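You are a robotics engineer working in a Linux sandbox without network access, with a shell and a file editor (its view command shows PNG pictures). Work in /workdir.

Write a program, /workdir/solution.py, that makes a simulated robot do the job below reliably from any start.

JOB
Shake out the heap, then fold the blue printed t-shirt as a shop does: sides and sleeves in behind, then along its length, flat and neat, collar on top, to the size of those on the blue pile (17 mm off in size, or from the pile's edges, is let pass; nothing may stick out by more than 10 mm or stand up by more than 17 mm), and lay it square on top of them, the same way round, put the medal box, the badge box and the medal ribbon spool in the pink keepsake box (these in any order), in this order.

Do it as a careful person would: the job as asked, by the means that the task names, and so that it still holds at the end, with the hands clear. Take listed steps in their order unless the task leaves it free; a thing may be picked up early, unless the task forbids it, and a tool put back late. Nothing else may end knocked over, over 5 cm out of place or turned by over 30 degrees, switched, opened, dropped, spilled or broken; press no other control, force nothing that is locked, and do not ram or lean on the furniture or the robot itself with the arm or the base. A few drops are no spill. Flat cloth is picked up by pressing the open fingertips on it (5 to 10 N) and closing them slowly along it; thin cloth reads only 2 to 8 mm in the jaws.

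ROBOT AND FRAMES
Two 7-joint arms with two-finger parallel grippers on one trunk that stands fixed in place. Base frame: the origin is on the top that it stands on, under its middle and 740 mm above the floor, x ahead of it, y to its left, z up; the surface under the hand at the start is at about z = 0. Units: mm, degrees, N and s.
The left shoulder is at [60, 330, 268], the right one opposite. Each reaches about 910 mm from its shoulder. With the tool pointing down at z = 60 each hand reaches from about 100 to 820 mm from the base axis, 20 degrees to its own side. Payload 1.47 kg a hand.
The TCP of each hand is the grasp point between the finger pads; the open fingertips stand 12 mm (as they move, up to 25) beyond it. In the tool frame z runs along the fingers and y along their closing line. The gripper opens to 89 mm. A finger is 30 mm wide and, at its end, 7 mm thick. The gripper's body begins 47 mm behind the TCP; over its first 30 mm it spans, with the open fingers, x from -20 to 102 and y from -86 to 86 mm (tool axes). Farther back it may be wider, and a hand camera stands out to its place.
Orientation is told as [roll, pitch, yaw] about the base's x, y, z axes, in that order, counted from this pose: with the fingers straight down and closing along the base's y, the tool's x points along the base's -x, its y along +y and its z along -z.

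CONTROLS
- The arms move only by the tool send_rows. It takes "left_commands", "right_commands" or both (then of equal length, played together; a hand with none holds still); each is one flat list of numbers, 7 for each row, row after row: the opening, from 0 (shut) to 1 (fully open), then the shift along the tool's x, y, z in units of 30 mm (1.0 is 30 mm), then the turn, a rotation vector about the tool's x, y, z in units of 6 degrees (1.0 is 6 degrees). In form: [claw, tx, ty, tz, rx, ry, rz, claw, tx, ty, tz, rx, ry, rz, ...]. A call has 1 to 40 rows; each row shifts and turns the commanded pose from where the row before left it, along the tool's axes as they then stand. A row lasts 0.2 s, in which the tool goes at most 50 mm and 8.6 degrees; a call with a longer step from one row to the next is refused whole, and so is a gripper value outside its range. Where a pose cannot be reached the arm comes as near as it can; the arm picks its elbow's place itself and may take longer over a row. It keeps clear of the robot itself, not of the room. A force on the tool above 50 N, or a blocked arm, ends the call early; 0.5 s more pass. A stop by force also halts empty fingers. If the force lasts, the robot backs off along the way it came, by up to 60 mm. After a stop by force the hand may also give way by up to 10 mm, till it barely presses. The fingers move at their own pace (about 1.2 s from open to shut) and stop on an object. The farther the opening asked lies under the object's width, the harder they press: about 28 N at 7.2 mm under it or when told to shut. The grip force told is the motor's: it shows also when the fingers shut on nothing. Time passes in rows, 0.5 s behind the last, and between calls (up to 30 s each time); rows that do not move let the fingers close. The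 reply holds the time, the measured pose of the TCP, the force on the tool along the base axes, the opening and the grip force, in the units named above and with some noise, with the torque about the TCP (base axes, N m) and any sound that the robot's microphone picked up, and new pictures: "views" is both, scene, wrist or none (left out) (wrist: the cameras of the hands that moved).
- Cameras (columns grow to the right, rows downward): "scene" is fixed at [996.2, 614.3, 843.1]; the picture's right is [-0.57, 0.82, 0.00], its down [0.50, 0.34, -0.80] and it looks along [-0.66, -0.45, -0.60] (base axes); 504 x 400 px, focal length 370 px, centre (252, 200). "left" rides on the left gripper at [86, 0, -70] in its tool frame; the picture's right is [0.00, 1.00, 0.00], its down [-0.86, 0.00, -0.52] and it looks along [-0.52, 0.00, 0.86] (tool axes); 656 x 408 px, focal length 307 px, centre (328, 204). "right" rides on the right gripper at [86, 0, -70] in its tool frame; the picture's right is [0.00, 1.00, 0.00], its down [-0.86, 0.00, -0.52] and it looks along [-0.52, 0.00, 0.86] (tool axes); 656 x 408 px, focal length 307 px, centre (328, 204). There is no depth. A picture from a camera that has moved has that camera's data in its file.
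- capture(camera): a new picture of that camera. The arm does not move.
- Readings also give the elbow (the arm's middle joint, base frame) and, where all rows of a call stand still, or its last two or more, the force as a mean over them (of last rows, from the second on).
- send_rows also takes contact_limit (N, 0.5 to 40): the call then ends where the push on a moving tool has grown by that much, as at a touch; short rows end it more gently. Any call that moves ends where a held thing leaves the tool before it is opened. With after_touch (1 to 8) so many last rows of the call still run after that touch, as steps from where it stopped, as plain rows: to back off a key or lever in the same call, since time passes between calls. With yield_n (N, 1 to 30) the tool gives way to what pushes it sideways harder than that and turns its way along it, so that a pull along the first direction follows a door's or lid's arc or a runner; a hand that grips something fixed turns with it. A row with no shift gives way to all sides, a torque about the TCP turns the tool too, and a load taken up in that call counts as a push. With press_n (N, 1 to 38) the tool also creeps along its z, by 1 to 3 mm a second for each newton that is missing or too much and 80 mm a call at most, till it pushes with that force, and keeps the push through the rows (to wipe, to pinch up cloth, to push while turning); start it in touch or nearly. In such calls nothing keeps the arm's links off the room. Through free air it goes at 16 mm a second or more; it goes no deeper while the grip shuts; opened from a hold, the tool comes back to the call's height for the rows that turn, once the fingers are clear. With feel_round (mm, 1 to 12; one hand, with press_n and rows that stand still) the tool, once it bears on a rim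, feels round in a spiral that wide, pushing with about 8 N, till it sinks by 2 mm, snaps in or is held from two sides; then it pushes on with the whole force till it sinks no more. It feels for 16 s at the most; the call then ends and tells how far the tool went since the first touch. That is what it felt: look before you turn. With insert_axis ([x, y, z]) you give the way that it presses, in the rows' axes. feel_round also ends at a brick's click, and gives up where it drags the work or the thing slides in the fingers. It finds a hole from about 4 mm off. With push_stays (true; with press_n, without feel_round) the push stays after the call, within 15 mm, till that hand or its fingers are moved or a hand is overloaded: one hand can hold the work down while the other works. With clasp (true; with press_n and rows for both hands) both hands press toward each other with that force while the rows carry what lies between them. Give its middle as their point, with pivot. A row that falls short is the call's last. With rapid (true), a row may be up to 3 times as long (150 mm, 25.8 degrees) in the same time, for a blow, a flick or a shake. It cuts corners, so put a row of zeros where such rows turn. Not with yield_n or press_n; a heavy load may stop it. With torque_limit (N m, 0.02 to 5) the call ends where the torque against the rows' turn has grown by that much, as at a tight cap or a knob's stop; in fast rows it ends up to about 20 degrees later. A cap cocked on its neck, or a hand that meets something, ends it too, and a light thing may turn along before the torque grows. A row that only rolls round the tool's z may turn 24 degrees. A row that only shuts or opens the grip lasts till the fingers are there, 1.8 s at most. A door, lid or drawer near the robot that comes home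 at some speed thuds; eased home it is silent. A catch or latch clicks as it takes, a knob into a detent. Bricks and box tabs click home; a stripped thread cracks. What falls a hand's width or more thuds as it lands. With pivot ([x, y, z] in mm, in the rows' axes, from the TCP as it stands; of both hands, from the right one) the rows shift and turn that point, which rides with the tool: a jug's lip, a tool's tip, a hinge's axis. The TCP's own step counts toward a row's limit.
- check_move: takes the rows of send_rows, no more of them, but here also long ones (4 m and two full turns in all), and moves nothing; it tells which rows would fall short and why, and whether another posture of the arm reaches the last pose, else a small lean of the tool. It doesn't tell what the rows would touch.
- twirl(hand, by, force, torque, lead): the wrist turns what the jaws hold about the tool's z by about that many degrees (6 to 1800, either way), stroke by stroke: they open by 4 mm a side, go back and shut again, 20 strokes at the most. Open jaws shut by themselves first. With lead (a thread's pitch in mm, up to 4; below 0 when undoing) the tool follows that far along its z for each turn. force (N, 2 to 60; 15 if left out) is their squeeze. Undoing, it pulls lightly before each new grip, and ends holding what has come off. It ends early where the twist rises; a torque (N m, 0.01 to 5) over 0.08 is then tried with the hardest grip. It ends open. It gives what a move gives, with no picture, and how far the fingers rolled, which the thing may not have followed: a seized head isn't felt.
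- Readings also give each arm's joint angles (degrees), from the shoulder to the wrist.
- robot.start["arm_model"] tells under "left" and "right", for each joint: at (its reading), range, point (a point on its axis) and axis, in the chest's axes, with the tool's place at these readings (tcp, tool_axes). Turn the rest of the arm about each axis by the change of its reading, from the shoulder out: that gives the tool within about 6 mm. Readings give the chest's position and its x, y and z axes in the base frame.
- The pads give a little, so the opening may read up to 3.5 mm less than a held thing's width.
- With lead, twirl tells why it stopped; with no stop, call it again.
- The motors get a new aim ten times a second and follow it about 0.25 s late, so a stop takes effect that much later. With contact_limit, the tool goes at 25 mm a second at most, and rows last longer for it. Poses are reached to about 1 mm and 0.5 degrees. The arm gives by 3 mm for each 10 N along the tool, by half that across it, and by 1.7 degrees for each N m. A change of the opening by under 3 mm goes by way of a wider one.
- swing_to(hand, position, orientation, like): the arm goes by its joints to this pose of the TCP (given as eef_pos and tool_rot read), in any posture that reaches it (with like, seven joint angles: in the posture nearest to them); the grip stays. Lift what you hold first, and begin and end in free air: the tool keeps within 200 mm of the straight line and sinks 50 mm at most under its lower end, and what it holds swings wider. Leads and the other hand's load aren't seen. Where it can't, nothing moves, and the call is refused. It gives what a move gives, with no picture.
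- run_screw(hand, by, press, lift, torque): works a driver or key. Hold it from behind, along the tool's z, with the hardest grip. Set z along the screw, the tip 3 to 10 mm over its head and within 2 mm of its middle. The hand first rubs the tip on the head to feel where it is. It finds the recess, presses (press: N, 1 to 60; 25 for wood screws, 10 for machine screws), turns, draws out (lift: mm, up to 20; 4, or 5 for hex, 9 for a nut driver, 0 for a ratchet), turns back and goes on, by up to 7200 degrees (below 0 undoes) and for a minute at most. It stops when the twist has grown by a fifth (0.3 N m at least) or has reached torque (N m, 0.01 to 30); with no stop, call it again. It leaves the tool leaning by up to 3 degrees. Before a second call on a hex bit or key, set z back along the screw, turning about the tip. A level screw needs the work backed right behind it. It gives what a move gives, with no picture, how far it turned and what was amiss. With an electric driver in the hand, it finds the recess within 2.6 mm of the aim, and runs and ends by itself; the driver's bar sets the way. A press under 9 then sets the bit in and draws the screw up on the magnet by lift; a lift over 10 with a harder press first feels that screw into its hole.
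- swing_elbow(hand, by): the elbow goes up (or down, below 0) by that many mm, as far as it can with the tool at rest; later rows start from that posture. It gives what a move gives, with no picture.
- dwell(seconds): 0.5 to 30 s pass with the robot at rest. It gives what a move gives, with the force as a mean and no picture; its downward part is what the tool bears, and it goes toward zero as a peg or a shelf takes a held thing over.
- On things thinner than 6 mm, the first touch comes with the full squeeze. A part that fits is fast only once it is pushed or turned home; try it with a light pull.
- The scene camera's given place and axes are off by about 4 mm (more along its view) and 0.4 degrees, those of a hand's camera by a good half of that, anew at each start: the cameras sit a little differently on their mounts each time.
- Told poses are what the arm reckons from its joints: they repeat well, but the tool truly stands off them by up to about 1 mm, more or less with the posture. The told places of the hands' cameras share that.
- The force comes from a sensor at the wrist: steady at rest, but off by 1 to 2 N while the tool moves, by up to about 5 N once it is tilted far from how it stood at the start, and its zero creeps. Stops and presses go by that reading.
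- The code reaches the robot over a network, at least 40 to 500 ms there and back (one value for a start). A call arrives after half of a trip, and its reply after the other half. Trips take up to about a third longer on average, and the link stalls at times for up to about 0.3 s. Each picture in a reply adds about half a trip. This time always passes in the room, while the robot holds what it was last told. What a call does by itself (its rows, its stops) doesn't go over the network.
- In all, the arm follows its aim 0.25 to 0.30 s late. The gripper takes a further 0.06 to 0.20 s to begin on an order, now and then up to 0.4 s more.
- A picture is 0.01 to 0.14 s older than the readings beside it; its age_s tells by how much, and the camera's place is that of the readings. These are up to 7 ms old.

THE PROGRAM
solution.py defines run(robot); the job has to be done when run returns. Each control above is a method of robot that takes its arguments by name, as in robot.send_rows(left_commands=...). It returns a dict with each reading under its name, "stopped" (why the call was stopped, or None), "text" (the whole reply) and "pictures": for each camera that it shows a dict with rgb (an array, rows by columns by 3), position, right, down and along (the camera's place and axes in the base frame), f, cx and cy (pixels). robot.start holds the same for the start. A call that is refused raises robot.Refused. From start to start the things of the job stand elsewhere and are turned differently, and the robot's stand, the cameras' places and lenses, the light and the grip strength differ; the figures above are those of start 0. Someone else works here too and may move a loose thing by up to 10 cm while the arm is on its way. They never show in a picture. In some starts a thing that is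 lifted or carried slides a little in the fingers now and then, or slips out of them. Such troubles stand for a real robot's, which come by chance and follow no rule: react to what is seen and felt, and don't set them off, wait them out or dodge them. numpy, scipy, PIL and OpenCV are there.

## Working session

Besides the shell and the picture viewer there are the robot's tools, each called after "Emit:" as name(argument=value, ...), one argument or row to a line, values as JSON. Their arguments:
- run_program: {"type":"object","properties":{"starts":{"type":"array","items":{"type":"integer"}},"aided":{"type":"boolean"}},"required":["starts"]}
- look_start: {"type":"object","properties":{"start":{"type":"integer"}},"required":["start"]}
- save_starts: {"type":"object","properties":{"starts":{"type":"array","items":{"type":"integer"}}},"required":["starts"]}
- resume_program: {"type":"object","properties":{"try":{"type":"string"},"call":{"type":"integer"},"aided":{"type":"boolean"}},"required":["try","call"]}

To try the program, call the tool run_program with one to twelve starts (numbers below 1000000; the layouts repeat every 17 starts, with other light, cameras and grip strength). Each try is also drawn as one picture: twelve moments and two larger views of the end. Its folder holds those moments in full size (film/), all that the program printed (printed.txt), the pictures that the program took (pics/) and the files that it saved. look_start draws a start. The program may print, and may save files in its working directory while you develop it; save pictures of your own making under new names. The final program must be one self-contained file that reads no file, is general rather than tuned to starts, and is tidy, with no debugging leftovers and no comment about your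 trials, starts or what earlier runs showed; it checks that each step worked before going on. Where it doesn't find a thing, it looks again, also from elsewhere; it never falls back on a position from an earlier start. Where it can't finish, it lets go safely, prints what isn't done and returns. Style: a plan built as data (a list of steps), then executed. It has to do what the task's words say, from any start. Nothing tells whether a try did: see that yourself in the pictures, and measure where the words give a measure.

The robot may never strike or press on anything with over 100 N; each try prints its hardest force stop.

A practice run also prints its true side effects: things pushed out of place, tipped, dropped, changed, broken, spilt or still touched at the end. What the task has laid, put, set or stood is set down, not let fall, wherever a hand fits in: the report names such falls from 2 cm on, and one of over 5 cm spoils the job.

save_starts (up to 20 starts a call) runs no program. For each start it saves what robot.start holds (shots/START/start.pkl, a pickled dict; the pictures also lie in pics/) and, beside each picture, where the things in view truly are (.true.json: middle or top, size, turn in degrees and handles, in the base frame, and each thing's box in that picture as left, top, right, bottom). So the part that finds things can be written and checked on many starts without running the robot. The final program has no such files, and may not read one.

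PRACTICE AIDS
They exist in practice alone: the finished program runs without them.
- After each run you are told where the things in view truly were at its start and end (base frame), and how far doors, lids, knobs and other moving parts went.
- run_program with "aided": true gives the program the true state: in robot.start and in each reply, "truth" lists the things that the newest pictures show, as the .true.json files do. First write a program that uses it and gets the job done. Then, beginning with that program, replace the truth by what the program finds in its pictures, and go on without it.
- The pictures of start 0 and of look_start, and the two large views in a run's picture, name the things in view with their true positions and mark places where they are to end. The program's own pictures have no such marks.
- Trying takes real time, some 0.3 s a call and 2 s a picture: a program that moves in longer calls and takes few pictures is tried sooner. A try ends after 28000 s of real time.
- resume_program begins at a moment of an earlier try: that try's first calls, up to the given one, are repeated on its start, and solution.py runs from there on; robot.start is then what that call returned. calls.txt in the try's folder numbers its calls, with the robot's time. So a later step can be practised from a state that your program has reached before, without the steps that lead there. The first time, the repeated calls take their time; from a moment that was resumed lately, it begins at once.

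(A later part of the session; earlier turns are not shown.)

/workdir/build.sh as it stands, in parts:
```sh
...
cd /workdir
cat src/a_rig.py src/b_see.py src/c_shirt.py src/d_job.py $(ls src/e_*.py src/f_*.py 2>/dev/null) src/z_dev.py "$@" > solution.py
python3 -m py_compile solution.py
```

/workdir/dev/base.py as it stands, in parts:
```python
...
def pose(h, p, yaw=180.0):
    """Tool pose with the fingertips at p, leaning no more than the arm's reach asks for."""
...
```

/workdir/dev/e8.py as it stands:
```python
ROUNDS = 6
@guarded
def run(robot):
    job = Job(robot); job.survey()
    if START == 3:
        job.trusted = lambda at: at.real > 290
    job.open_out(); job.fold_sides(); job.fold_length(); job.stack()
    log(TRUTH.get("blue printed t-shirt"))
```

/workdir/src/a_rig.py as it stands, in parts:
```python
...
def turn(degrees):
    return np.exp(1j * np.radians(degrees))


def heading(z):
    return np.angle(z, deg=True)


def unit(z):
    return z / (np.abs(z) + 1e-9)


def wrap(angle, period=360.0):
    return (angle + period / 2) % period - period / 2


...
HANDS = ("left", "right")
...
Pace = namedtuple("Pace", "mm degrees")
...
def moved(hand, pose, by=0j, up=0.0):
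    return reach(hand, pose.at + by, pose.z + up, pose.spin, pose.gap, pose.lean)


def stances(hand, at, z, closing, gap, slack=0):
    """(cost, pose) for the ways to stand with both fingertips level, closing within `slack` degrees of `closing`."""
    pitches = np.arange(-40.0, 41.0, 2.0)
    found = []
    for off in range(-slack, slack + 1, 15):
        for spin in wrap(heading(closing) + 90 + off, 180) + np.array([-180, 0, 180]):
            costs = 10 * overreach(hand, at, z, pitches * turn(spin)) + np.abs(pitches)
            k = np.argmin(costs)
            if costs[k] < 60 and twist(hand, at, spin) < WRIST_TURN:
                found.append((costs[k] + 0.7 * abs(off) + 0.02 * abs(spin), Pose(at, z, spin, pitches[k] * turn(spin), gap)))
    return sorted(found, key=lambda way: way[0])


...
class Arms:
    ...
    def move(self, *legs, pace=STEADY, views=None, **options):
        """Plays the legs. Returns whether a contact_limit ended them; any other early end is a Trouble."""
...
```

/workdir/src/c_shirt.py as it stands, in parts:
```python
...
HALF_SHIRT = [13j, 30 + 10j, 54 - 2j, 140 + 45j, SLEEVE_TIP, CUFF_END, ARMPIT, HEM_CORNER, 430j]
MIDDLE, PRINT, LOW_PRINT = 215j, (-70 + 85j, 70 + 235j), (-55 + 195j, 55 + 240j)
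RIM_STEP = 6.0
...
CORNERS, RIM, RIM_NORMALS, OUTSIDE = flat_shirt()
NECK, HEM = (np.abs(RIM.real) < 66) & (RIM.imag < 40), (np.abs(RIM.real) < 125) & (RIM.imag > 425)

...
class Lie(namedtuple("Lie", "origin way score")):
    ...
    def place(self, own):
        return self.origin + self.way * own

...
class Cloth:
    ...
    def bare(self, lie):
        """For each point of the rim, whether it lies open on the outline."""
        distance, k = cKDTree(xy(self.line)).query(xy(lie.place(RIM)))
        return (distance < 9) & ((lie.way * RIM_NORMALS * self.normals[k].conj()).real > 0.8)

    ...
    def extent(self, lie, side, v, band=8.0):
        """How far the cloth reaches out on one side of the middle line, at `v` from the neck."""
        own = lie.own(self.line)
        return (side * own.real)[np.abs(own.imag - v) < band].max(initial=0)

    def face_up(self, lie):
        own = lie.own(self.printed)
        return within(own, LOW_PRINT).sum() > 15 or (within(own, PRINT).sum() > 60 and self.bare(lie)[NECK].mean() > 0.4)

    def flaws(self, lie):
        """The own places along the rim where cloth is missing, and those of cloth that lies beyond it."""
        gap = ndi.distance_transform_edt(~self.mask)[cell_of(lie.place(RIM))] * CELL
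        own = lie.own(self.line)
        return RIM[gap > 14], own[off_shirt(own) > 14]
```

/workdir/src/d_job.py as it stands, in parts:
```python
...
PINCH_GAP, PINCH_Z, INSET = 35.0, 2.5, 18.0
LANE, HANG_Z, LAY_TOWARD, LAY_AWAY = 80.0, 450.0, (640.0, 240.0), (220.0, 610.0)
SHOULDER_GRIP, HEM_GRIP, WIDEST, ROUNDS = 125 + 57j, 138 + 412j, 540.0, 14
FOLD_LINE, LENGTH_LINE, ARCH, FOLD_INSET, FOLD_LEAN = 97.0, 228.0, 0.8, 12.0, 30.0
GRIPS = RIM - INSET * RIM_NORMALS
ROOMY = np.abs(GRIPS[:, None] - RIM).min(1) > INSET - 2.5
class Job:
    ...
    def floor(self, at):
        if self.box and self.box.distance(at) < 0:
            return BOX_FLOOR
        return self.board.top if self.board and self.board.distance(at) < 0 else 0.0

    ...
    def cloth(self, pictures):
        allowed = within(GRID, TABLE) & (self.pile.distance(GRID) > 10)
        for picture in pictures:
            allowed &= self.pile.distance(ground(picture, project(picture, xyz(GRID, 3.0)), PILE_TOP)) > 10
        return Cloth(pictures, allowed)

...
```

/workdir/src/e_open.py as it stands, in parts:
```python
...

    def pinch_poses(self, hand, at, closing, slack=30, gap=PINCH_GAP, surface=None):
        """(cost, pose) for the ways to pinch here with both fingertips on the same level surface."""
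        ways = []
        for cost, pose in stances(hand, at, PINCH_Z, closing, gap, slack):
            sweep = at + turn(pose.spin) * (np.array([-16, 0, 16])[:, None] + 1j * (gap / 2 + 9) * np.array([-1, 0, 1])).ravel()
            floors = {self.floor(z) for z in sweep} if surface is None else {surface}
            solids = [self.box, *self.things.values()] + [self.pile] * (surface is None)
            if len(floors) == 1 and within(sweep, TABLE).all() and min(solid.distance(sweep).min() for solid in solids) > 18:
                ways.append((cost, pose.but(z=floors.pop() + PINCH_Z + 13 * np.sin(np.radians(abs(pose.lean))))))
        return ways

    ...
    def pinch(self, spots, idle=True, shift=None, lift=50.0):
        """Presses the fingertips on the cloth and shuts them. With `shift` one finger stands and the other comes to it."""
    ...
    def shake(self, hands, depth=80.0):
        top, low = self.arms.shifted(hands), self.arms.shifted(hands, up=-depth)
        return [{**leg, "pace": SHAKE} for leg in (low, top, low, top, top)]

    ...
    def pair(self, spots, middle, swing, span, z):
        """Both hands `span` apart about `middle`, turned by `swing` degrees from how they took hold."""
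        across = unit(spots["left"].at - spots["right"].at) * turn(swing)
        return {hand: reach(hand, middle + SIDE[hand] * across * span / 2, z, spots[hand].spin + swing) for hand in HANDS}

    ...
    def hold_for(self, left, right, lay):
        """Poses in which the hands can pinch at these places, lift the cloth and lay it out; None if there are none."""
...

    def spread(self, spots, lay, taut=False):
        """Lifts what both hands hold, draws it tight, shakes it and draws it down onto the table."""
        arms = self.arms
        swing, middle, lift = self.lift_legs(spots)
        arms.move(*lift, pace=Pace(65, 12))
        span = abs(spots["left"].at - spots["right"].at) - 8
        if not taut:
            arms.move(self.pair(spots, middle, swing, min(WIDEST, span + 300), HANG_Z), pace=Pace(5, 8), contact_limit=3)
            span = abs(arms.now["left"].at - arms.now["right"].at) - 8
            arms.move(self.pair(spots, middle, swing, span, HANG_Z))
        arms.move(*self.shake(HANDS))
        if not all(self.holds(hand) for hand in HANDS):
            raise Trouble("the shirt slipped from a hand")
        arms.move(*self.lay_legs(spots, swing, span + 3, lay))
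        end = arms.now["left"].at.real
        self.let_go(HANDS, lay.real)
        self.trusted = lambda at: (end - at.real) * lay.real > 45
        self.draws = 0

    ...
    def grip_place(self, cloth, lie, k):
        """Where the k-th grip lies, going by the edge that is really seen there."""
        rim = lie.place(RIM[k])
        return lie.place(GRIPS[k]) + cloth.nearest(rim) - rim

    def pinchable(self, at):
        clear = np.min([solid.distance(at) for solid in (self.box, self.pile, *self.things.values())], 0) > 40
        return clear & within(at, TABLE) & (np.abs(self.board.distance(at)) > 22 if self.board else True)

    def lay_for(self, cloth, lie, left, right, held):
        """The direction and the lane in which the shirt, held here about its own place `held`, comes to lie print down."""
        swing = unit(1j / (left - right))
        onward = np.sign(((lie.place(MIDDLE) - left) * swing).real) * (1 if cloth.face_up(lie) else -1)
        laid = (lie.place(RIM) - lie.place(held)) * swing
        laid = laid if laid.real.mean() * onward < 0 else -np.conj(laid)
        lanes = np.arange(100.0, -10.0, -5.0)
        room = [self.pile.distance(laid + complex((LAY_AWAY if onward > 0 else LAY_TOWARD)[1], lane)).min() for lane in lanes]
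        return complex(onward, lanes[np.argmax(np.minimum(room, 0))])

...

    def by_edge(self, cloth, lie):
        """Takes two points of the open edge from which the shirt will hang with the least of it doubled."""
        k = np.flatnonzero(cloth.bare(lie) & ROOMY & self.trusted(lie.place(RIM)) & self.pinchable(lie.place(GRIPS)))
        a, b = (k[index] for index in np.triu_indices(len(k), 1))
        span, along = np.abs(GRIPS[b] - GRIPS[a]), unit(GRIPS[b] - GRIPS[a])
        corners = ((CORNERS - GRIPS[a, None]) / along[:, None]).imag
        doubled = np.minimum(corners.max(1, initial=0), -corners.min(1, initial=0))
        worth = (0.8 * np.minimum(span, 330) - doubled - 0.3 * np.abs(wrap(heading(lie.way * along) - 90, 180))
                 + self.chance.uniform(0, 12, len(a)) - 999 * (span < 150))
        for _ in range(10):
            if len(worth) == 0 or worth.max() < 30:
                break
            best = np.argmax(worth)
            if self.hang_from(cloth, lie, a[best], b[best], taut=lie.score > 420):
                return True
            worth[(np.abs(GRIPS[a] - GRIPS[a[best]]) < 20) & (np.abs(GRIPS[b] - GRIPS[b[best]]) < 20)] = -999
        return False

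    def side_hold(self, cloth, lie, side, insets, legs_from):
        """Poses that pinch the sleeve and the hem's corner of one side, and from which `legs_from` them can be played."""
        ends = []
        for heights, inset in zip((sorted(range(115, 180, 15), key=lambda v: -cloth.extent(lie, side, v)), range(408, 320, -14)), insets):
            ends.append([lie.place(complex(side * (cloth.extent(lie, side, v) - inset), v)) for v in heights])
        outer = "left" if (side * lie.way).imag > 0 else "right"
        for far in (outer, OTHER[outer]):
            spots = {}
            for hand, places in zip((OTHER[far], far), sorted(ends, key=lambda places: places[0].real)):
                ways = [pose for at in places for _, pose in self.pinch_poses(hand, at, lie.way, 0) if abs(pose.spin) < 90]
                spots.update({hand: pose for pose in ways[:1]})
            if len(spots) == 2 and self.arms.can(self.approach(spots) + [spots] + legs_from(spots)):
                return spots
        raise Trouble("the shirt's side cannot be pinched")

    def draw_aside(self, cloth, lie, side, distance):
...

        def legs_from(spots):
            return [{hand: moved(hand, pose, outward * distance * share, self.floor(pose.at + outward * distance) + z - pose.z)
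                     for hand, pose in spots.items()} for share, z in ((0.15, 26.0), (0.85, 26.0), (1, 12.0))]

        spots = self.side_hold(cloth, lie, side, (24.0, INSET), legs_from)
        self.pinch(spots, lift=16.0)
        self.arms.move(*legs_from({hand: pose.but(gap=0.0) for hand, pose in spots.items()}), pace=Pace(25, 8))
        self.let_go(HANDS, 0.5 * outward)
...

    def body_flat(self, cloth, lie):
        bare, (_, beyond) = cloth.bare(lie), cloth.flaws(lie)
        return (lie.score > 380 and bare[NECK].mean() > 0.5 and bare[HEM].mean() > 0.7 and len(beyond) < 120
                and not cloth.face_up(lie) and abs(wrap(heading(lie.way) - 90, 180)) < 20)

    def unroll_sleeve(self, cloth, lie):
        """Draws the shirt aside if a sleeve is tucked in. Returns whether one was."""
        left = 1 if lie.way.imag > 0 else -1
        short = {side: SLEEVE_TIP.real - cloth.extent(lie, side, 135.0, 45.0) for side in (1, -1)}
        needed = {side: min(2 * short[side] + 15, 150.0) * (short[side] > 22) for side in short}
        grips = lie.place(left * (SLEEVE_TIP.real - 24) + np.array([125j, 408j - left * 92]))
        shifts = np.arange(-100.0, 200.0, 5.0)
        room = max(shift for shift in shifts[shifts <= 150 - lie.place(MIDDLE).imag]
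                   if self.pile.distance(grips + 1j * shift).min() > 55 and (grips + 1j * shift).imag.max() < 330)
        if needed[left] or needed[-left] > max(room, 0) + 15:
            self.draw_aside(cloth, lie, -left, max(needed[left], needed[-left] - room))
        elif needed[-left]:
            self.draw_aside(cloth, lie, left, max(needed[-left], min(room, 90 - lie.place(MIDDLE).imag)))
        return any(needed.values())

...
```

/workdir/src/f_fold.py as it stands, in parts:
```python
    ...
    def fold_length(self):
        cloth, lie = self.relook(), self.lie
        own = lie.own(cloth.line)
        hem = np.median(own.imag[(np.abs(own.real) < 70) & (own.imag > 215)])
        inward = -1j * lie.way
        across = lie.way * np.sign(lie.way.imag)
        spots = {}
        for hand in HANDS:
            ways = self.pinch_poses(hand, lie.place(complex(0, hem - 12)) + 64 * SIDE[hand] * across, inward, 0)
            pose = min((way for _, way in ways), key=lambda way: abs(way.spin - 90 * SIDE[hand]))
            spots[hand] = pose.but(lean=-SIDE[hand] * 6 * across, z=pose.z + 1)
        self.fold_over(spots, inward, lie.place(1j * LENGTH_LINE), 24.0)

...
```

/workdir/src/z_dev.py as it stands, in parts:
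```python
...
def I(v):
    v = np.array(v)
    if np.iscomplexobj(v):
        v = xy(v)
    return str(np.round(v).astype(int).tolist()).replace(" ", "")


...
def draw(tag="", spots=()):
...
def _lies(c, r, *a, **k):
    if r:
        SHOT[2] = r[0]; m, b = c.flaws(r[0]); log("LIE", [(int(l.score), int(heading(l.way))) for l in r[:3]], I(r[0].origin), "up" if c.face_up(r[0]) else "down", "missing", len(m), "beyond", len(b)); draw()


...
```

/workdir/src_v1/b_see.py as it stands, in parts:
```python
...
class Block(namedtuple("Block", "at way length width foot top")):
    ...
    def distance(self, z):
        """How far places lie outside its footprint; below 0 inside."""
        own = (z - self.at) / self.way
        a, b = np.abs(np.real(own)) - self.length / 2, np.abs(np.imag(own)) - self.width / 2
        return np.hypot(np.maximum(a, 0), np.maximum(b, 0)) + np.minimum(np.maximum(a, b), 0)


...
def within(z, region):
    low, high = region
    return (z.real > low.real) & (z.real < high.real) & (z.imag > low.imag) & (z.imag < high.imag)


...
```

```bash
cd /workdir && grep -B3 "left the tool" runs/010_start8/log.txt runs/010_start5/log.txt | grep "#" | cut -c1-200; grep -h "STOP" runs/010_start*/log.txt | grep spread | sed 's/.*|l//' | cut -c1-130 | head -8
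python3 - <<'EOF'
s=open('src/a_rig.py').read()
s=s.replace("def stances(hand, at, z, closing, gap, slack=0):","def stances(hand, at, z, closing, gap, slack=0, pitch=0.0):")
s=s.replace("pitches * turn(spin)) + np.abs(pitches)\n","pitches * turn(spin)) + np.abs(pitches - pitch)\n")
open('src/a_rig.py','w').write(s)
s=open('src/c_shirt.py').read()
s=s.replace('''    def face_up(self, lie):''','''    def neck(self, lie):
        """The own places of the two ends of the neck's notch, if the outline shows it; else None."""
        own = lie.own(self.line)
        near = own[np.abs(own.imag - 8) < 36]
        a, middle, b = (near[np.abs(near.real - u) < reach] for u, reach in ((50, 30), (0, 12), (-50, 30)))
        if min(len(a), len(middle), len(b)) == 0:
            return None
        a, b = a[np.argmin(a.imag - 0.1 * a.real)], b[np.argmin(b.imag + 0.1 * b.real)]
        return (a, b) if middle.imag.min() - (a.imag + b.imag) / 2 > 4 and abs(a - b) > 65 else None

    def hem(self, lie):
        """The own v of the end opposite the neck."""
        own = lie.own(self.line)
        return np.median(own.imag[(np.abs(own.real) < 70) & (own.imag > min(MIDDLE.imag, own.imag.max() - 50))])

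    def face_up(self, lie):''')
s=s.replace("and self.bare(lie)[NECK].mean() > 0.4)","and self.neck(lie) is not None)")
s=s.replace("NECK, HEM = (np.abs(RIM.real) < 66) & (RIM.imag < 40), (np.abs(RIM.real) < 125) & (RIM.imag > 425)","HEM = (np.abs(RIM.real) < 125) & (RIM.imag > 425)")
open('src/c_shirt.py','w').write(s)
s=open('src/e_open.py').read()
s=s.replace("slack=30, gap=PINCH_GAP, surface=None):","slack=30, gap=PINCH_GAP, surface=None, pitch=0.0):").replace("closing, gap, slack):","closing, gap, slack, pitch):")
a=s.index('    def lay_for'); b=s.index('    def by_edge')
s=s[:a]+'''    def lay_for(self, cloth, lie, left, right):
        """The direction and the lane in which the shirt, held at these places, comes to lie print down."""
        laid = (lie.place(RIM) - (left + right) / 2) * unit(1j / (left - right))
        onward = np.sign(laid.real.mean()) * (1 if cloth.face_up(lie) else -1)
        laid = -np.conj(laid) if cloth.face_up(lie) else laid
        lanes = np.arange(100.0, 25.0, -5.0)
        room = [self.pile.distance(laid + complex((LAY_AWAY if onward > 0 else LAY_TOWARD)[1], lane)).min() for lane in lanes]
        return complex(onward, lanes[np.argmax(np.minimum(room, -15))])

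    def hang_from(self, cloth, lie, places):
        """Spreads the shirt from these two places, if the hands can take them."""
        places = sorted(places, key=lambda at: -at.imag)
        for left, right in (places, places[::-1]):
            lay = self.lay_for(cloth, lie, left, right)
            spots = abs(wrap(heading(left - right) - 90)) < 110 and self.hold_for(left, right, lay)
            if spots:
                self.pinch(spots)
                self.spread(spots, lay)
                self.flipped = cloth.face_up(lie)
                return True
        return False

    def by_hem(self, cloth, lie):
        free = cloth.bare(lie) & ROOMY & self.pinchable(lie.place(GRIPS)) & (RIM.imag > 395)
        costs = [np.abs(GRIPS - ideal) + 999 * ~free for ideal in (HEM_GRIP, -np.conj(HEM_GRIP))]
        return (cloth.bare(lie)[HEM].mean() > 0.5 and max(cost.min() for cost in costs) < 70
                and self.hang_from(cloth, lie, [self.grip_place(cloth, lie, np.argmin(cost)) for cost in costs]))

    def by_shoulders(self, cloth, lie):
        own, inside, places = lie.own(cloth.line), cloth.line - INSET * cloth.normals, []
        for side, end in zip((1, -1), cloth.neck(lie) or ()):
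            slope = np.abs(heading(side * (own.real - end.real) + 1j * (own.imag - end.imag)) - 30)
            costs = np.abs(np.abs(own - end) - SHOULDER_GRIP + slope) + 999 * ((slope > 40) | ~self.pinchable(inside))
            places += [inside[np.argmin(costs)]] if costs.min() < 35 else []
        return len(places) == 2 and self.hang_from(cloth, lie, places)

    def by_end(self, cloth, lie):
        """Takes the hem's corners or the shoulders, if they lie open; rather the end that was not held last."""
        ways = (self.by_hem, self.by_shoulders) if self.trusted(lie.place(420j)) else (self.by_shoulders, self.by_hem)
        return any(way(cloth, lie) for way in ways)

'''+s[b:]
s=s.replace("self.hang_from(cloth, lie, a[best], b[best], taut=lie.score > 420)","self.hang_from(cloth, lie, [self.grip_place(cloth, lie, k) for k in (a[best], b[best])])")
s=s.replace('''        span = abs(spots["left"].at - spots["right"].at) - 8
        if not taut:
            arms.move(self.pair(spots, middle, swing, min(WIDEST, span + 300), HANG_Z), pace=Pace(5, 8), contact_limit=3)
            span = abs(arms.now["left"].at - arms.now["right"].at) - 8
            arms.move(self.pair(spots, middle, swing, span, HANG_Z))
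        arms.move(*self.shake(HANDS))
''','''        span = abs(spots["left"].at - spots["right"].at)
        arms.move(self.pair(spots, middle, swing, min(WIDEST, span + 300), HANG_Z), pace=Pace(5, 8), contact_limit=2.5)
        span = abs(arms.now["left"].at - arms.now["right"].at) - 10
        arms.move(self.pair(spots, middle, swing, span, HANG_Z))
        arms.move(*self.shake(HANDS))
''').replace("def spread(self, spots, lay, taut=False)","def spread(self, spots, lay)")
s=s.replace('''                ways = [pose for at in places for _, pose in self.pinch_poses(hand, at, lie.way, 0) if abs(pose.spin) < 90]
''','''                pitch = 18.0 if hand != far and far == outer else 0.0
                ways = [pose for at in places for _, pose in self.pinch_poses(hand, at, lie.way, 0, pitch=pitch) if abs(pose.spin) < 90]
''')
a=s.index('    def body_flat'); b=s.index('    def unroll_sleeve')
s=s[:a]+'''    def body_flat(self, cloth, lie):
        neck = cloth.neck(lie)
        return (neck and cloth.hem(lie) - np.mean(neck).imag > (425 if self.flipped else 405) and cloth.area > 110000
                and all(cloth.extent(lie, 1, v) + cloth.extent(lie, -1, v) > 275 for v in (250, 320, 390))
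                and len(cloth.flaws(lie)[1]) < 120 and not cloth.face_up(lie) and abs(wrap(heading(lie.way) - 90, 180)) < 20)

'''+s[b:]
open('src/e_open.py','w').write(s)
s=open('src/d_job.py').read()
s=s.replace("SHOULDER_GRIP, HEM_GRIP, WIDEST, ROUNDS = 125 + 57j,","SHOULDER_GRIP, HEM_GRIP, WIDEST, ROUNDS = 90.0,").replace("self.draws = 0","self.draws, self.flipped = 0, True")
open('src/d_job.py','w').write(s)
s=open('src/f_fold.py').read()
s=s.replace('''        own = lie.own(cloth.line)
        hem = np.median(own.imag[(np.abs(own.real) < 70) & (own.imag > 215)])
''','''        hem = cloth.hem(lie)
''')
open('src/f_fold.py','w').write(s)
s=open('src/z_dev.py').read()
s=s.replace('''"missing", len(m), "beyond", len(b)); draw()''','''"beyond", len(b), "neck", I(c.neck(r[0]) or 0), "hem", I(np.nan_to_num(c.hem(r[0]))), "ext", I([[c.extent(r[0], s, v) for s in (1, -1)] for v in (50, 130, 250, 320, 390)])); draw()''')
open('src/z_dev.py','w').write(s)
EOF
./build.sh dev/e8.py; R=runs/010_start4/pics; python3 dev/mock.py 4 3 $R/001 $R/001 $R/096 $R/096 $R/096 $R/096 $R/096 $R/096 dev/syn/strip dev/syn/pack; grep -v "^  #" /tmp/runs/mock_start4/log.txt | sed 's/own \[\[.*//' | cut -c1-170 | grep -v "^LOOK\|^LIE"; python3 dev/pol.py 7 0.75 010_start1:1,4 010_start3:2,5,6 010_start4:2,3,4 010_start5:4 010_start7 010_start8:1,2,5,6 010_start10 010_start12 010_start14 2>&1 | tail -3; grep -h "^LIE" /tmp/runs/pol_start{1,3,4,5}/log.txt | cut -c1-200
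```

```text
runs/010_start8/log.txt-  #62 pinch:788 t168 w1436 |l [295,258,31] F[-1,2,6] g34.7 e2 |r [288,-14,29] F[-1,-1,9] g35.1 e128 
runs/010_start8/log.txt-  #63 pinch:794 t174 w1560 |l [295,258,79] F[0,0,0] g5.9 e-64 |r [287,-14,77] F[0,0,0] g5.9 e92 
runs/010_start8/log.txt-  #64 spread:879 t178 w1599 |l [470,221,474] F[0,0,-1] g5.9 e91 |r [470,-42,475] F[0,0,0] g5.9 e157 
runs/010_start8/log.txt:  #65 spread:882 t180 w1628 |l [470,249,474] F[0,0,0] g0.0 e86 |r [469,-68,474] F[0,0,-1] g5.9 e141 STOP stopped in row 7 (left hand): the held thing left the tool; the command
runs/010_start5/log.txt-  #41 pinch:788 t109 w623 |l [381,210,28] F[-1,0,2] g35.3 e121 |r [284,-71,28] F[0,0,1] g35.3 e99 
runs/010_start5/log.txt-  #42 pinch:794 t115 w708 |l [382,209,77] F[0,0,0] g4.2 e63 |r [283,-71,78] F[1,1,0] g3.0 e63 
runs/010_start5/log.txt-  #43 spread:879 t118 w742 |l [470,235,474] F[0,0,0] g4.2 e88 |r [470,-55,476] F[0,0,0] g3.0 e149 
runs/010_start5/log.txt:  #44 spread:882 t120 w766 |l [471,269,475] F[0,1,0] g4.2 e83 |r [471,-90,474] F[0,0,0] g0.0 e133 STOP stopped in row 9 (right hand): the held thing left the tool; the commande
 [468,285,476] F[0,-3,0] g5.6 e80 |r [469,-115,474] F[0,3,0] g6.4 e135 STOP stopped in row 13 (left hand): the force on the tool c
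 [471,331,475] F[0,-3,0] g1.9 e79 |r [470,-162,476] F[0,2,0] g4.0 e113 STOP stopped in row 14 (right hand): the force on the tool 
 [469,265,474] F[0,-2,0] g2.4 e86 |r [470,-92,475] F[0,3,0] g2.9 e145 STOP stopped in row 13 (left hand): the force on the tool ch
 [470,317,477] F[0,-2,0] g3.5 e79 |r [471,-147,475] F[0,2,0] g3.2 e117 STOP stopped in row 10 (right hand): the force on the tool 
 [470,253,474] F[0,-2,0] g4.0 e86 |r [469,-84,476] F[0,2,0] g4.8 e134 STOP stopped in row 10 (right hand): the force on the tool c
 [470,275,474] F[0,-3,0] g6.7 e84 |r [470,-145,474] F[0,3,0] g4.4 e117 STOP stopped in row 15 (left hand): the force on the tool c
 [468,282,477] F[0,-3,0] g4.1 e79 |r [469,-153,476] F[0,3,0] g4.1 e113 STOP stopped in row 14 (left hand): the force on the tool c
 [470,220,473] F[0,-2,0] g3.0 e96 |r [471,-88,475] F[0,2,0] g3.0 e143 STOP stopped in row 7 (left hand): the force on the tool cha
ok, robot time 91.6
Wed Dec 23 15:12:44 2026
PINCH draw_aside l [310,-67] z7 spin -0 lean 18 own [183,130] r [588,-21] z2 spin -0 lean 0 own [136,408]
PINCH draw_aside l [310,-67] z7 spin -0 lean 18 own [183,130] r [588,-21] z2 spin -0 lean 0 own [136,408]
PINCH draw_aside l [310,-67] z7 spin -0 lean 18 own [183,130] r [588,-21] z2 spin -0 lean 0 own [136,408]
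PINCH fold_over r [311,285] z7 spin -0 lean 18 own [-169,130] l [589,263] z2 spin -0 lean 0 own [-148,408]
PINCH fold_over l [313,-73] z7 spin -0 lean 18 own [190,130] r [591,-31] z2 spin -0 lean 0 own [148,408]
PINCH fold_over l [606,180] z4 spin 92 lean 6 own [-64,419] r [611,52] z4 spin -88 lean 6 own [64,419]
PINCH stack l [407,108] z2 spin 92 lean 0
{'name': 'blue printed t-shirt', 'centre': [475.0, 102.0, 33.0], 'corners': [[578.0, 56.0, 2.0], [486.0, 206.0, 7.0], [362.0, 127.0, 4.0], [447.0, 20.0, 11.0]], 'top_z': 
END t 91.6 wall 5
LIE [(459, 45), (287, -14), (282, -103)] [363,-44] down beyond 79 neck [[61,3],[-49,-4]] hem 263 ext [[163,162],[246,95],[156,0],[148,0],[0,0]]
LIE [(280, 88), (266, -57), (257, 31)] [625,84] down beyond 2 neck 0 hem 412 ext [[143,83],[170,136],[157,137],[157,150],[155,156]]
LIE [(439, 85), (350, 100), (283, 107)] [586,99] down beyond 17 neck [[45,-12],[-54,-6]] hem 382 ext [[165,146],[224,177],[153,154],[152,164],[151,2]]
LIE [(280, 87), (271, -59), (256, -77)] [625,105] down beyond 10 neck 0 hem 416 ext [[144,91],[182,143],[159,130],[157,146],[152,157]]
LIE [(354, 57), (265, 80), (259, 73)] [424,-34] down beyond 231 neck [[62,4],[-32,-1]] hem 253 ext [[165,195],[246,205],[202,6],[198,0],[0,0]]
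LIE [(337, 28), (264, 158), (262, 19)] [430,40] up beyond 0 neck [[52,0],[-52,-2]] hem 280 ext [[164,160],[208,183],[101,132],[0,0],[0,0]]
LIE [(726, -92), (457, 177), (421, -92)] [177,112] down beyond 0 neck 0 hem 431 ext [[176,156],[200,196],[157,154],[158,159],[158,158]]
LIE [(561, -90), (386, 179), (323, 3)] [184,117] down beyond 62 neck [[53,-8],[-47,-1]] hem 433 ext [[193,159],[207,187],[157,147],[156,152],[154,156]]
LIE [(577, 89), (432, 82), (326, 89)] [636,119] up beyond 0 neck [[49,2],[-53,-5]] hem 431 ext [[118,157],[179,225],[156,156],[155,155],[152,152]]
```

View /workdir/dev/v.png

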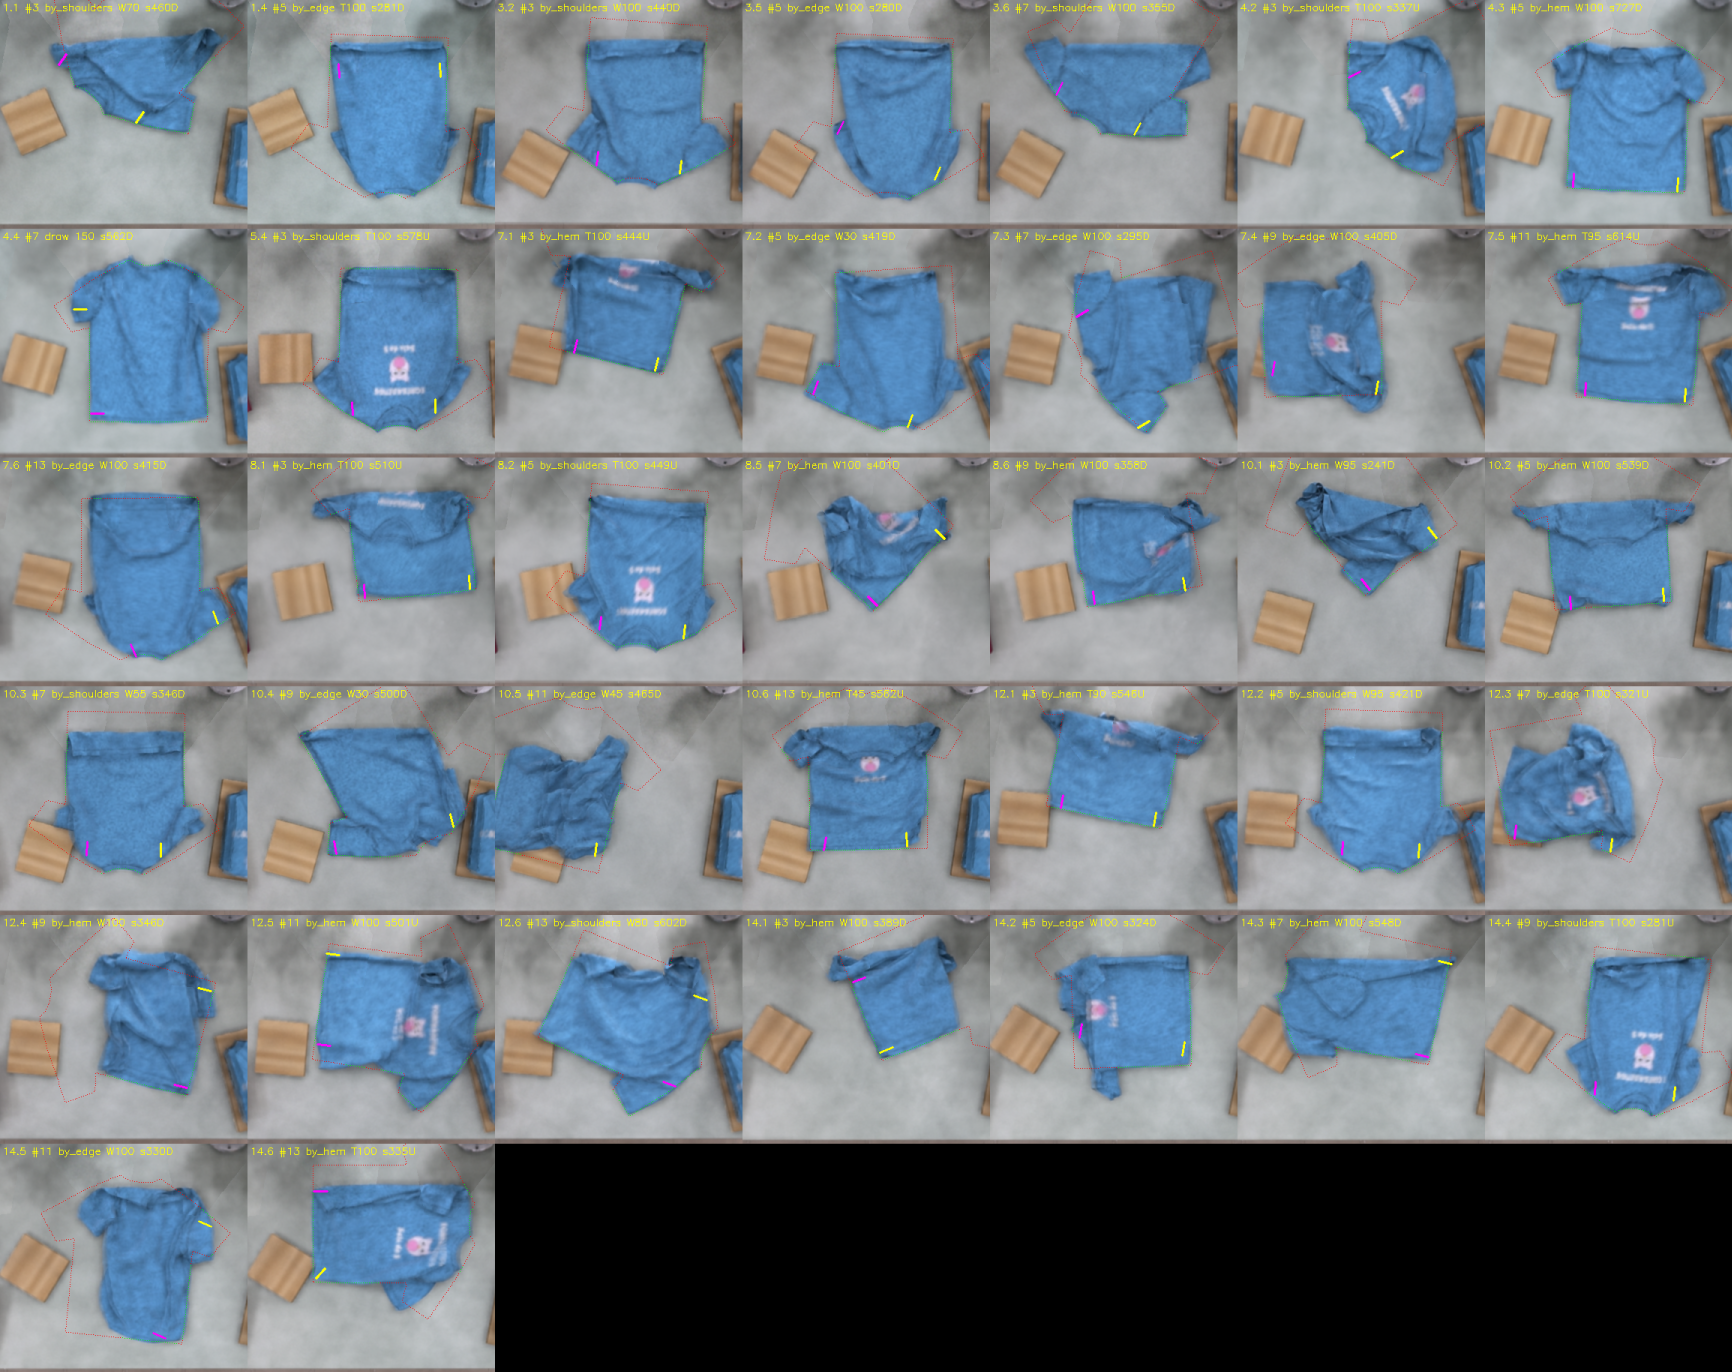

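```bash
cd /workdir && python3 - <<'EOF'
s=open('src/c_shirt.py').read()
s=s.replace('''        return (a, b) if middle.imag.min() - (a.imag + b.imag) / 2 > 4 and abs(a - b) > 65 else None
''','''        depth = middle.imag.min() - (a.imag + b.imag) / 2
        return (a, b) if (depth > 4 and abs(a - b) > 65) or (self.area > 105000 and middle.imag.min() < 22) else None
''')
s=s.replace('''        return within(own, LOW_PRINT).sum() > 15 or (''','''        low = np.abs(own.real[within(own, LOW_PRINT)])
        return (len(low) > 15 and np.percentile(low, 95) < 56) or (''').replace("(-55 + 195j, 55 + 240j)","(-90 + 195j, 90 + 240j)")
open('src/c_shirt.py','w').write(s)
s=open('src/e_open.py').read()
s=s.replace('''        span = abs(spots["left"].at - spots["right"].at)
        arms.move(self.pair(spots, middle, swing, min(WIDEST, span + 300), HANG_Z), pace=Pace(5, 8), contact_limit=2.5)
        span = abs(arms.now["left"].at - arms.now["right"].at) - 10
        arms.move(self.pair(spots, middle, swing, span, HANG_Z))
''','''        span = abs(spots["left"].at - spots["right"].at) - 8
        if not taut:
            arms.move(self.pair(spots, middle, swing, min(WIDEST, span + 300), HANG_Z), pace=Pace(5, 8), contact_limit=2.5)
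            span = abs(arms.now["left"].at - arms.now["right"].at) - 14
            arms.move(self.pair(spots, middle, swing, span, HANG_Z))
''').replace("def spread(self, spots, lay)","def spread(self, spots, lay, taut=False)").replace("self.spread(spots, lay)","self.spread(spots, lay, taut=lie.score > 420 or cloth.area > 105000)")
s=s.replace('''        def legs_from(spots):
            return [{hand: moved(hand, pose, outward * distance * share, self.floor(pose.at + outward * distance) + z - pose.z)
''','''        def legs_from(spots):
            ways = np.arange(distance, 0, -5.0)[:, None] * outward
            ends = ways + [pose.at for pose in spots.values()]
            room = np.min([solid.distance(ends) for solid in (self.box, self.pile, *self.things.values())], (0, 2))
            way = ways[np.argmax(np.minimum(room, 52)), 0]
            return [{hand: moved(hand, pose, way * share, self.floor(pose.at + way) + z - pose.z)
''')
open('src/e_open.py','w').write(s)
EOF
./build.sh dev/e8.py; R=runs/010_start4/pics; python3 dev/mock.py 4 3 $R/001 $R/001 $R/096 $R/096 $R/096 $R/096 $R/096 $R/096 dev/syn/strip dev/syn/pack; grep -v "^  #" /tmp/runs/mock_start4/log.txt | sed 's/own \[\[.*//' | cut -c1-170 | grep -v "^LOOK\|^LIE"; python3 dev/pol.py 7 0.75 010_start1:4 010_start3:5 010_start7:2,6 010_start8:1 2>&1 | tail -3; grep -h "^LIE" /tmp/runs/pol_start{1,3,7,8}/log.txt | cut -c1-200
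```

```text
ok, robot time 91.6
Wed Dec 23 15:13:52 2026
PINCH draw_aside l [310,-67] z7 spin -0 lean 18 own [183,130] r [588,-21] z2 spin -0 lean 0 own [136,408]
PINCH draw_aside l [310,-67] z7 spin -0 lean 18 own [183,130] r [588,-21] z2 spin -0 lean 0 own [136,408]
PINCH draw_aside l [310,-67] z7 spin -0 lean 18 own [183,130] r [588,-21] z2 spin -0 lean 0 own [136,408]
PINCH fold_over r [311,285] z7 spin -0 lean 18 own [-169,130] l [589,263] z2 spin -0 lean 0 own [-148,408]
PINCH fold_over l [313,-73] z7 spin -0 lean 18 own [190,130] r [591,-31] z2 spin -0 lean 0 own [148,408]
PINCH fold_over l [606,180] z4 spin 92 lean 6 own [-64,419] r [611,52] z4 spin -88 lean 6 own [64,419]
PINCH stack l [407,108] z2 spin 92 lean 0
{'name': 'blue printed t-shirt', 'centre': [475.0, 102.0, 33.0], 'corners': [[578.0, 56.0, 2.0], [486.0, 206.0, 7.0], [362.0, 127.0, 4.0], [447.0, 20.0, 11.0]], 'top_z': 
END t 91.6 wall 5
LIE [(280, 88), (266, -57), (257, 31)] [625,84] down beyond 2 neck [[76,5],[-21,0]] hem 412 ext [[143,83],[170,136],[157,137],[157,150],[155,156]]
LIE [(280, 87), (271, -59), (256, -77)] [625,105] down beyond 10 neck [[58,-3],[-21,1]] hem 416 ext [[144,91],[182,143],[159,130],[157,146],[152,157]]
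LIE [(418, 93), (346, 96), (269, -114)] [636,148] down beyond 0 neck [[27,2],[-54,7]] hem 412 ext [[103,165],[165,251],[120,162],[118,155],[114,156]]
LIE [(414, 90), (354, -61), (321, 96)] [637,95] down beyond 0 neck [[53,-2],[-21,7]] hem 444 ext [[161,89],[227,136],[159,127],[158,132],[156,138]]
LIE [(510, -84), (358, 4), (330, 98)] [40,128] up beyond 72 neck 0 hem 429 ext [[0,0],[0,0],[161,152],[158,157],[157,160]]
```

Emit:
resume_program(
  try="010_start4",
  call=70,
  aided=true,
)

```text
start 4: the program ran to its end; ended at 317 s after 42 calls; force stops 0; side effects: none; picture: runs/011_start4/film.png
truly, at the start (base frame, mm): blue printed t-shirt middle [475.0, 102.0, 33.0], its own corners (two of the hem, then the upper outer ends) [[555.0, 110.0, 2.0], [482.0, 93.0, 1.0], [429.0, 202.0, 1.0], [531.0, 32.0, 1.0]], the middle of its top edge [383.0, 126.0, 2.0], 20% lying open; medal box middle [486.0, -226.0, 19.0], turned 164.0 degrees; keepsake box top [536.0, -364.0, 4.0], turned 90.0 degrees; badge box middle [417.0, -206.0, 20.0], turned 164.0 degrees; medal ribbon spool middle [473.0, -141.0, 21.0], turned 164.0 degrees; folded blue t-shirt middle [537.0, 420.0, 39.0], turned 97.0 degrees; folded blue t-shirt middle [535.0, 417.0, 18.0], turned 95.0 degrees; shirt board middle [534.0, 418.0, 4.0], turned 96.0 degrees; keepsake board middle [461.0, -183.0, 4.0], turned 164.0 degrees; pink keepsake box middle [536.0, -364.0, 23.0], turned 90.0 degrees
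truly, at the end (base frame, mm): blue printed t-shirt middle [420.0, 104.0, 5.0], its own corners (two of the hem, then the upper outer ends) [[634.0, 261.0, 2.0], [638.0, -44.0, 2.0], [333.0, -56.0, 1.0], [328.0, 266.0, 1.0]], the middle of its top edge [223.0, 104.0, 2.0], 92% lying open; medal box middle [312.0, -413.0, 11.0], turned 88.0 degrees; keepsake box top [536.0, -364.0, 4.0], turned 90.0 degrees; badge box middle [393.0, -410.0, 12.0], turned 90.0 degrees; medal ribbon spool middle [350.0, -361.0, 13.0], turned 170.0 degrees; folded blue t-shirt middle [537.0, 420.0, 39.0], turned 97.0 degrees; folded blue t-shirt middle [535.0, 417.0, 18.0], turned 95.0 degrees; shirt board middle [534.0, 418.0, 4.0], turned 96.0 degrees; keepsake board middle [461.0, -183.0, 4.0], turned 164.0 degrees; pink keepsake box middle [536.0, -364.0, 23.0], turned 90.0 degrees
```

Emit:
resume_program(
  try="010_start3",
  call=47,
  aided=true,
)

```text
start 3: the program ran to its end; ended at 183 s after 25 calls; force stops 0; side effects: none; picture: runs/012_start3/film.png
truly, at the start (base frame, mm): blue printed t-shirt middle [487.0, 106.0, 37.0], its own corners (two of the hem, then the upper outer ends) [[480.0, 64.0, 1.0], [461.0, 114.0, 2.0], [485.0, 208.0, 1.0], [546.0, 67.0, 1.0]], the middle of its top edge [469.0, 148.0, 41.0], 19% lying open; medal box middle [490.0, -191.0, 19.0], turned 61.0 degrees; keepsake box top [538.0, -368.0, 4.0], turned 91.0 degrees; badge box middle [525.0, -128.0, 20.0], turned 61.0 degrees; medal ribbon spool middle [576.0, -197.0, 21.0], turned 61.0 degrees; keepsake board middle [537.0, -176.0, 4.0], turned 61.0 degrees; pink keepsake box middle [538.0, -368.0, 23.0], turned 91.0 degrees; folded blue t-shirt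 middle [512.0, 456.0, 39.0], turned 88.0 degrees; folded blue t-shirt middle [509.0, 453.0, 18.0], turned 87.0 degrees
truly, at the end (base frame, mm): blue printed t-shirt middle [465.0, -54.0, 7.0], its own corners (two of the hem, then the upper outer ends) [[248.0, -206.0, 11.0], [246.0, 90.0, 10.0], [579.0, 187.0, 6.0], [530.0, -265.0, 30.0]], the middle of its top edge [646.0, -59.0, 2.0], 93% lying open; medal box middle [313.0, -410.0, 11.0], turned 90.0 degrees; keepsake box top [538.0, -368.0, 4.0], turned 91.0 degrees; badge box middle [394.0, -409.0, 12.0], turned 90.0 degrees; medal ribbon spool middle [353.0, -350.0, 13.0], turned 62.0 degrees; keepsake board middle [537.0, -176.0, 4.0], turned 61.0 degrees; pink keepsake box middle [538.0, -368.0, 23.0], turned 91.0 degrees
```

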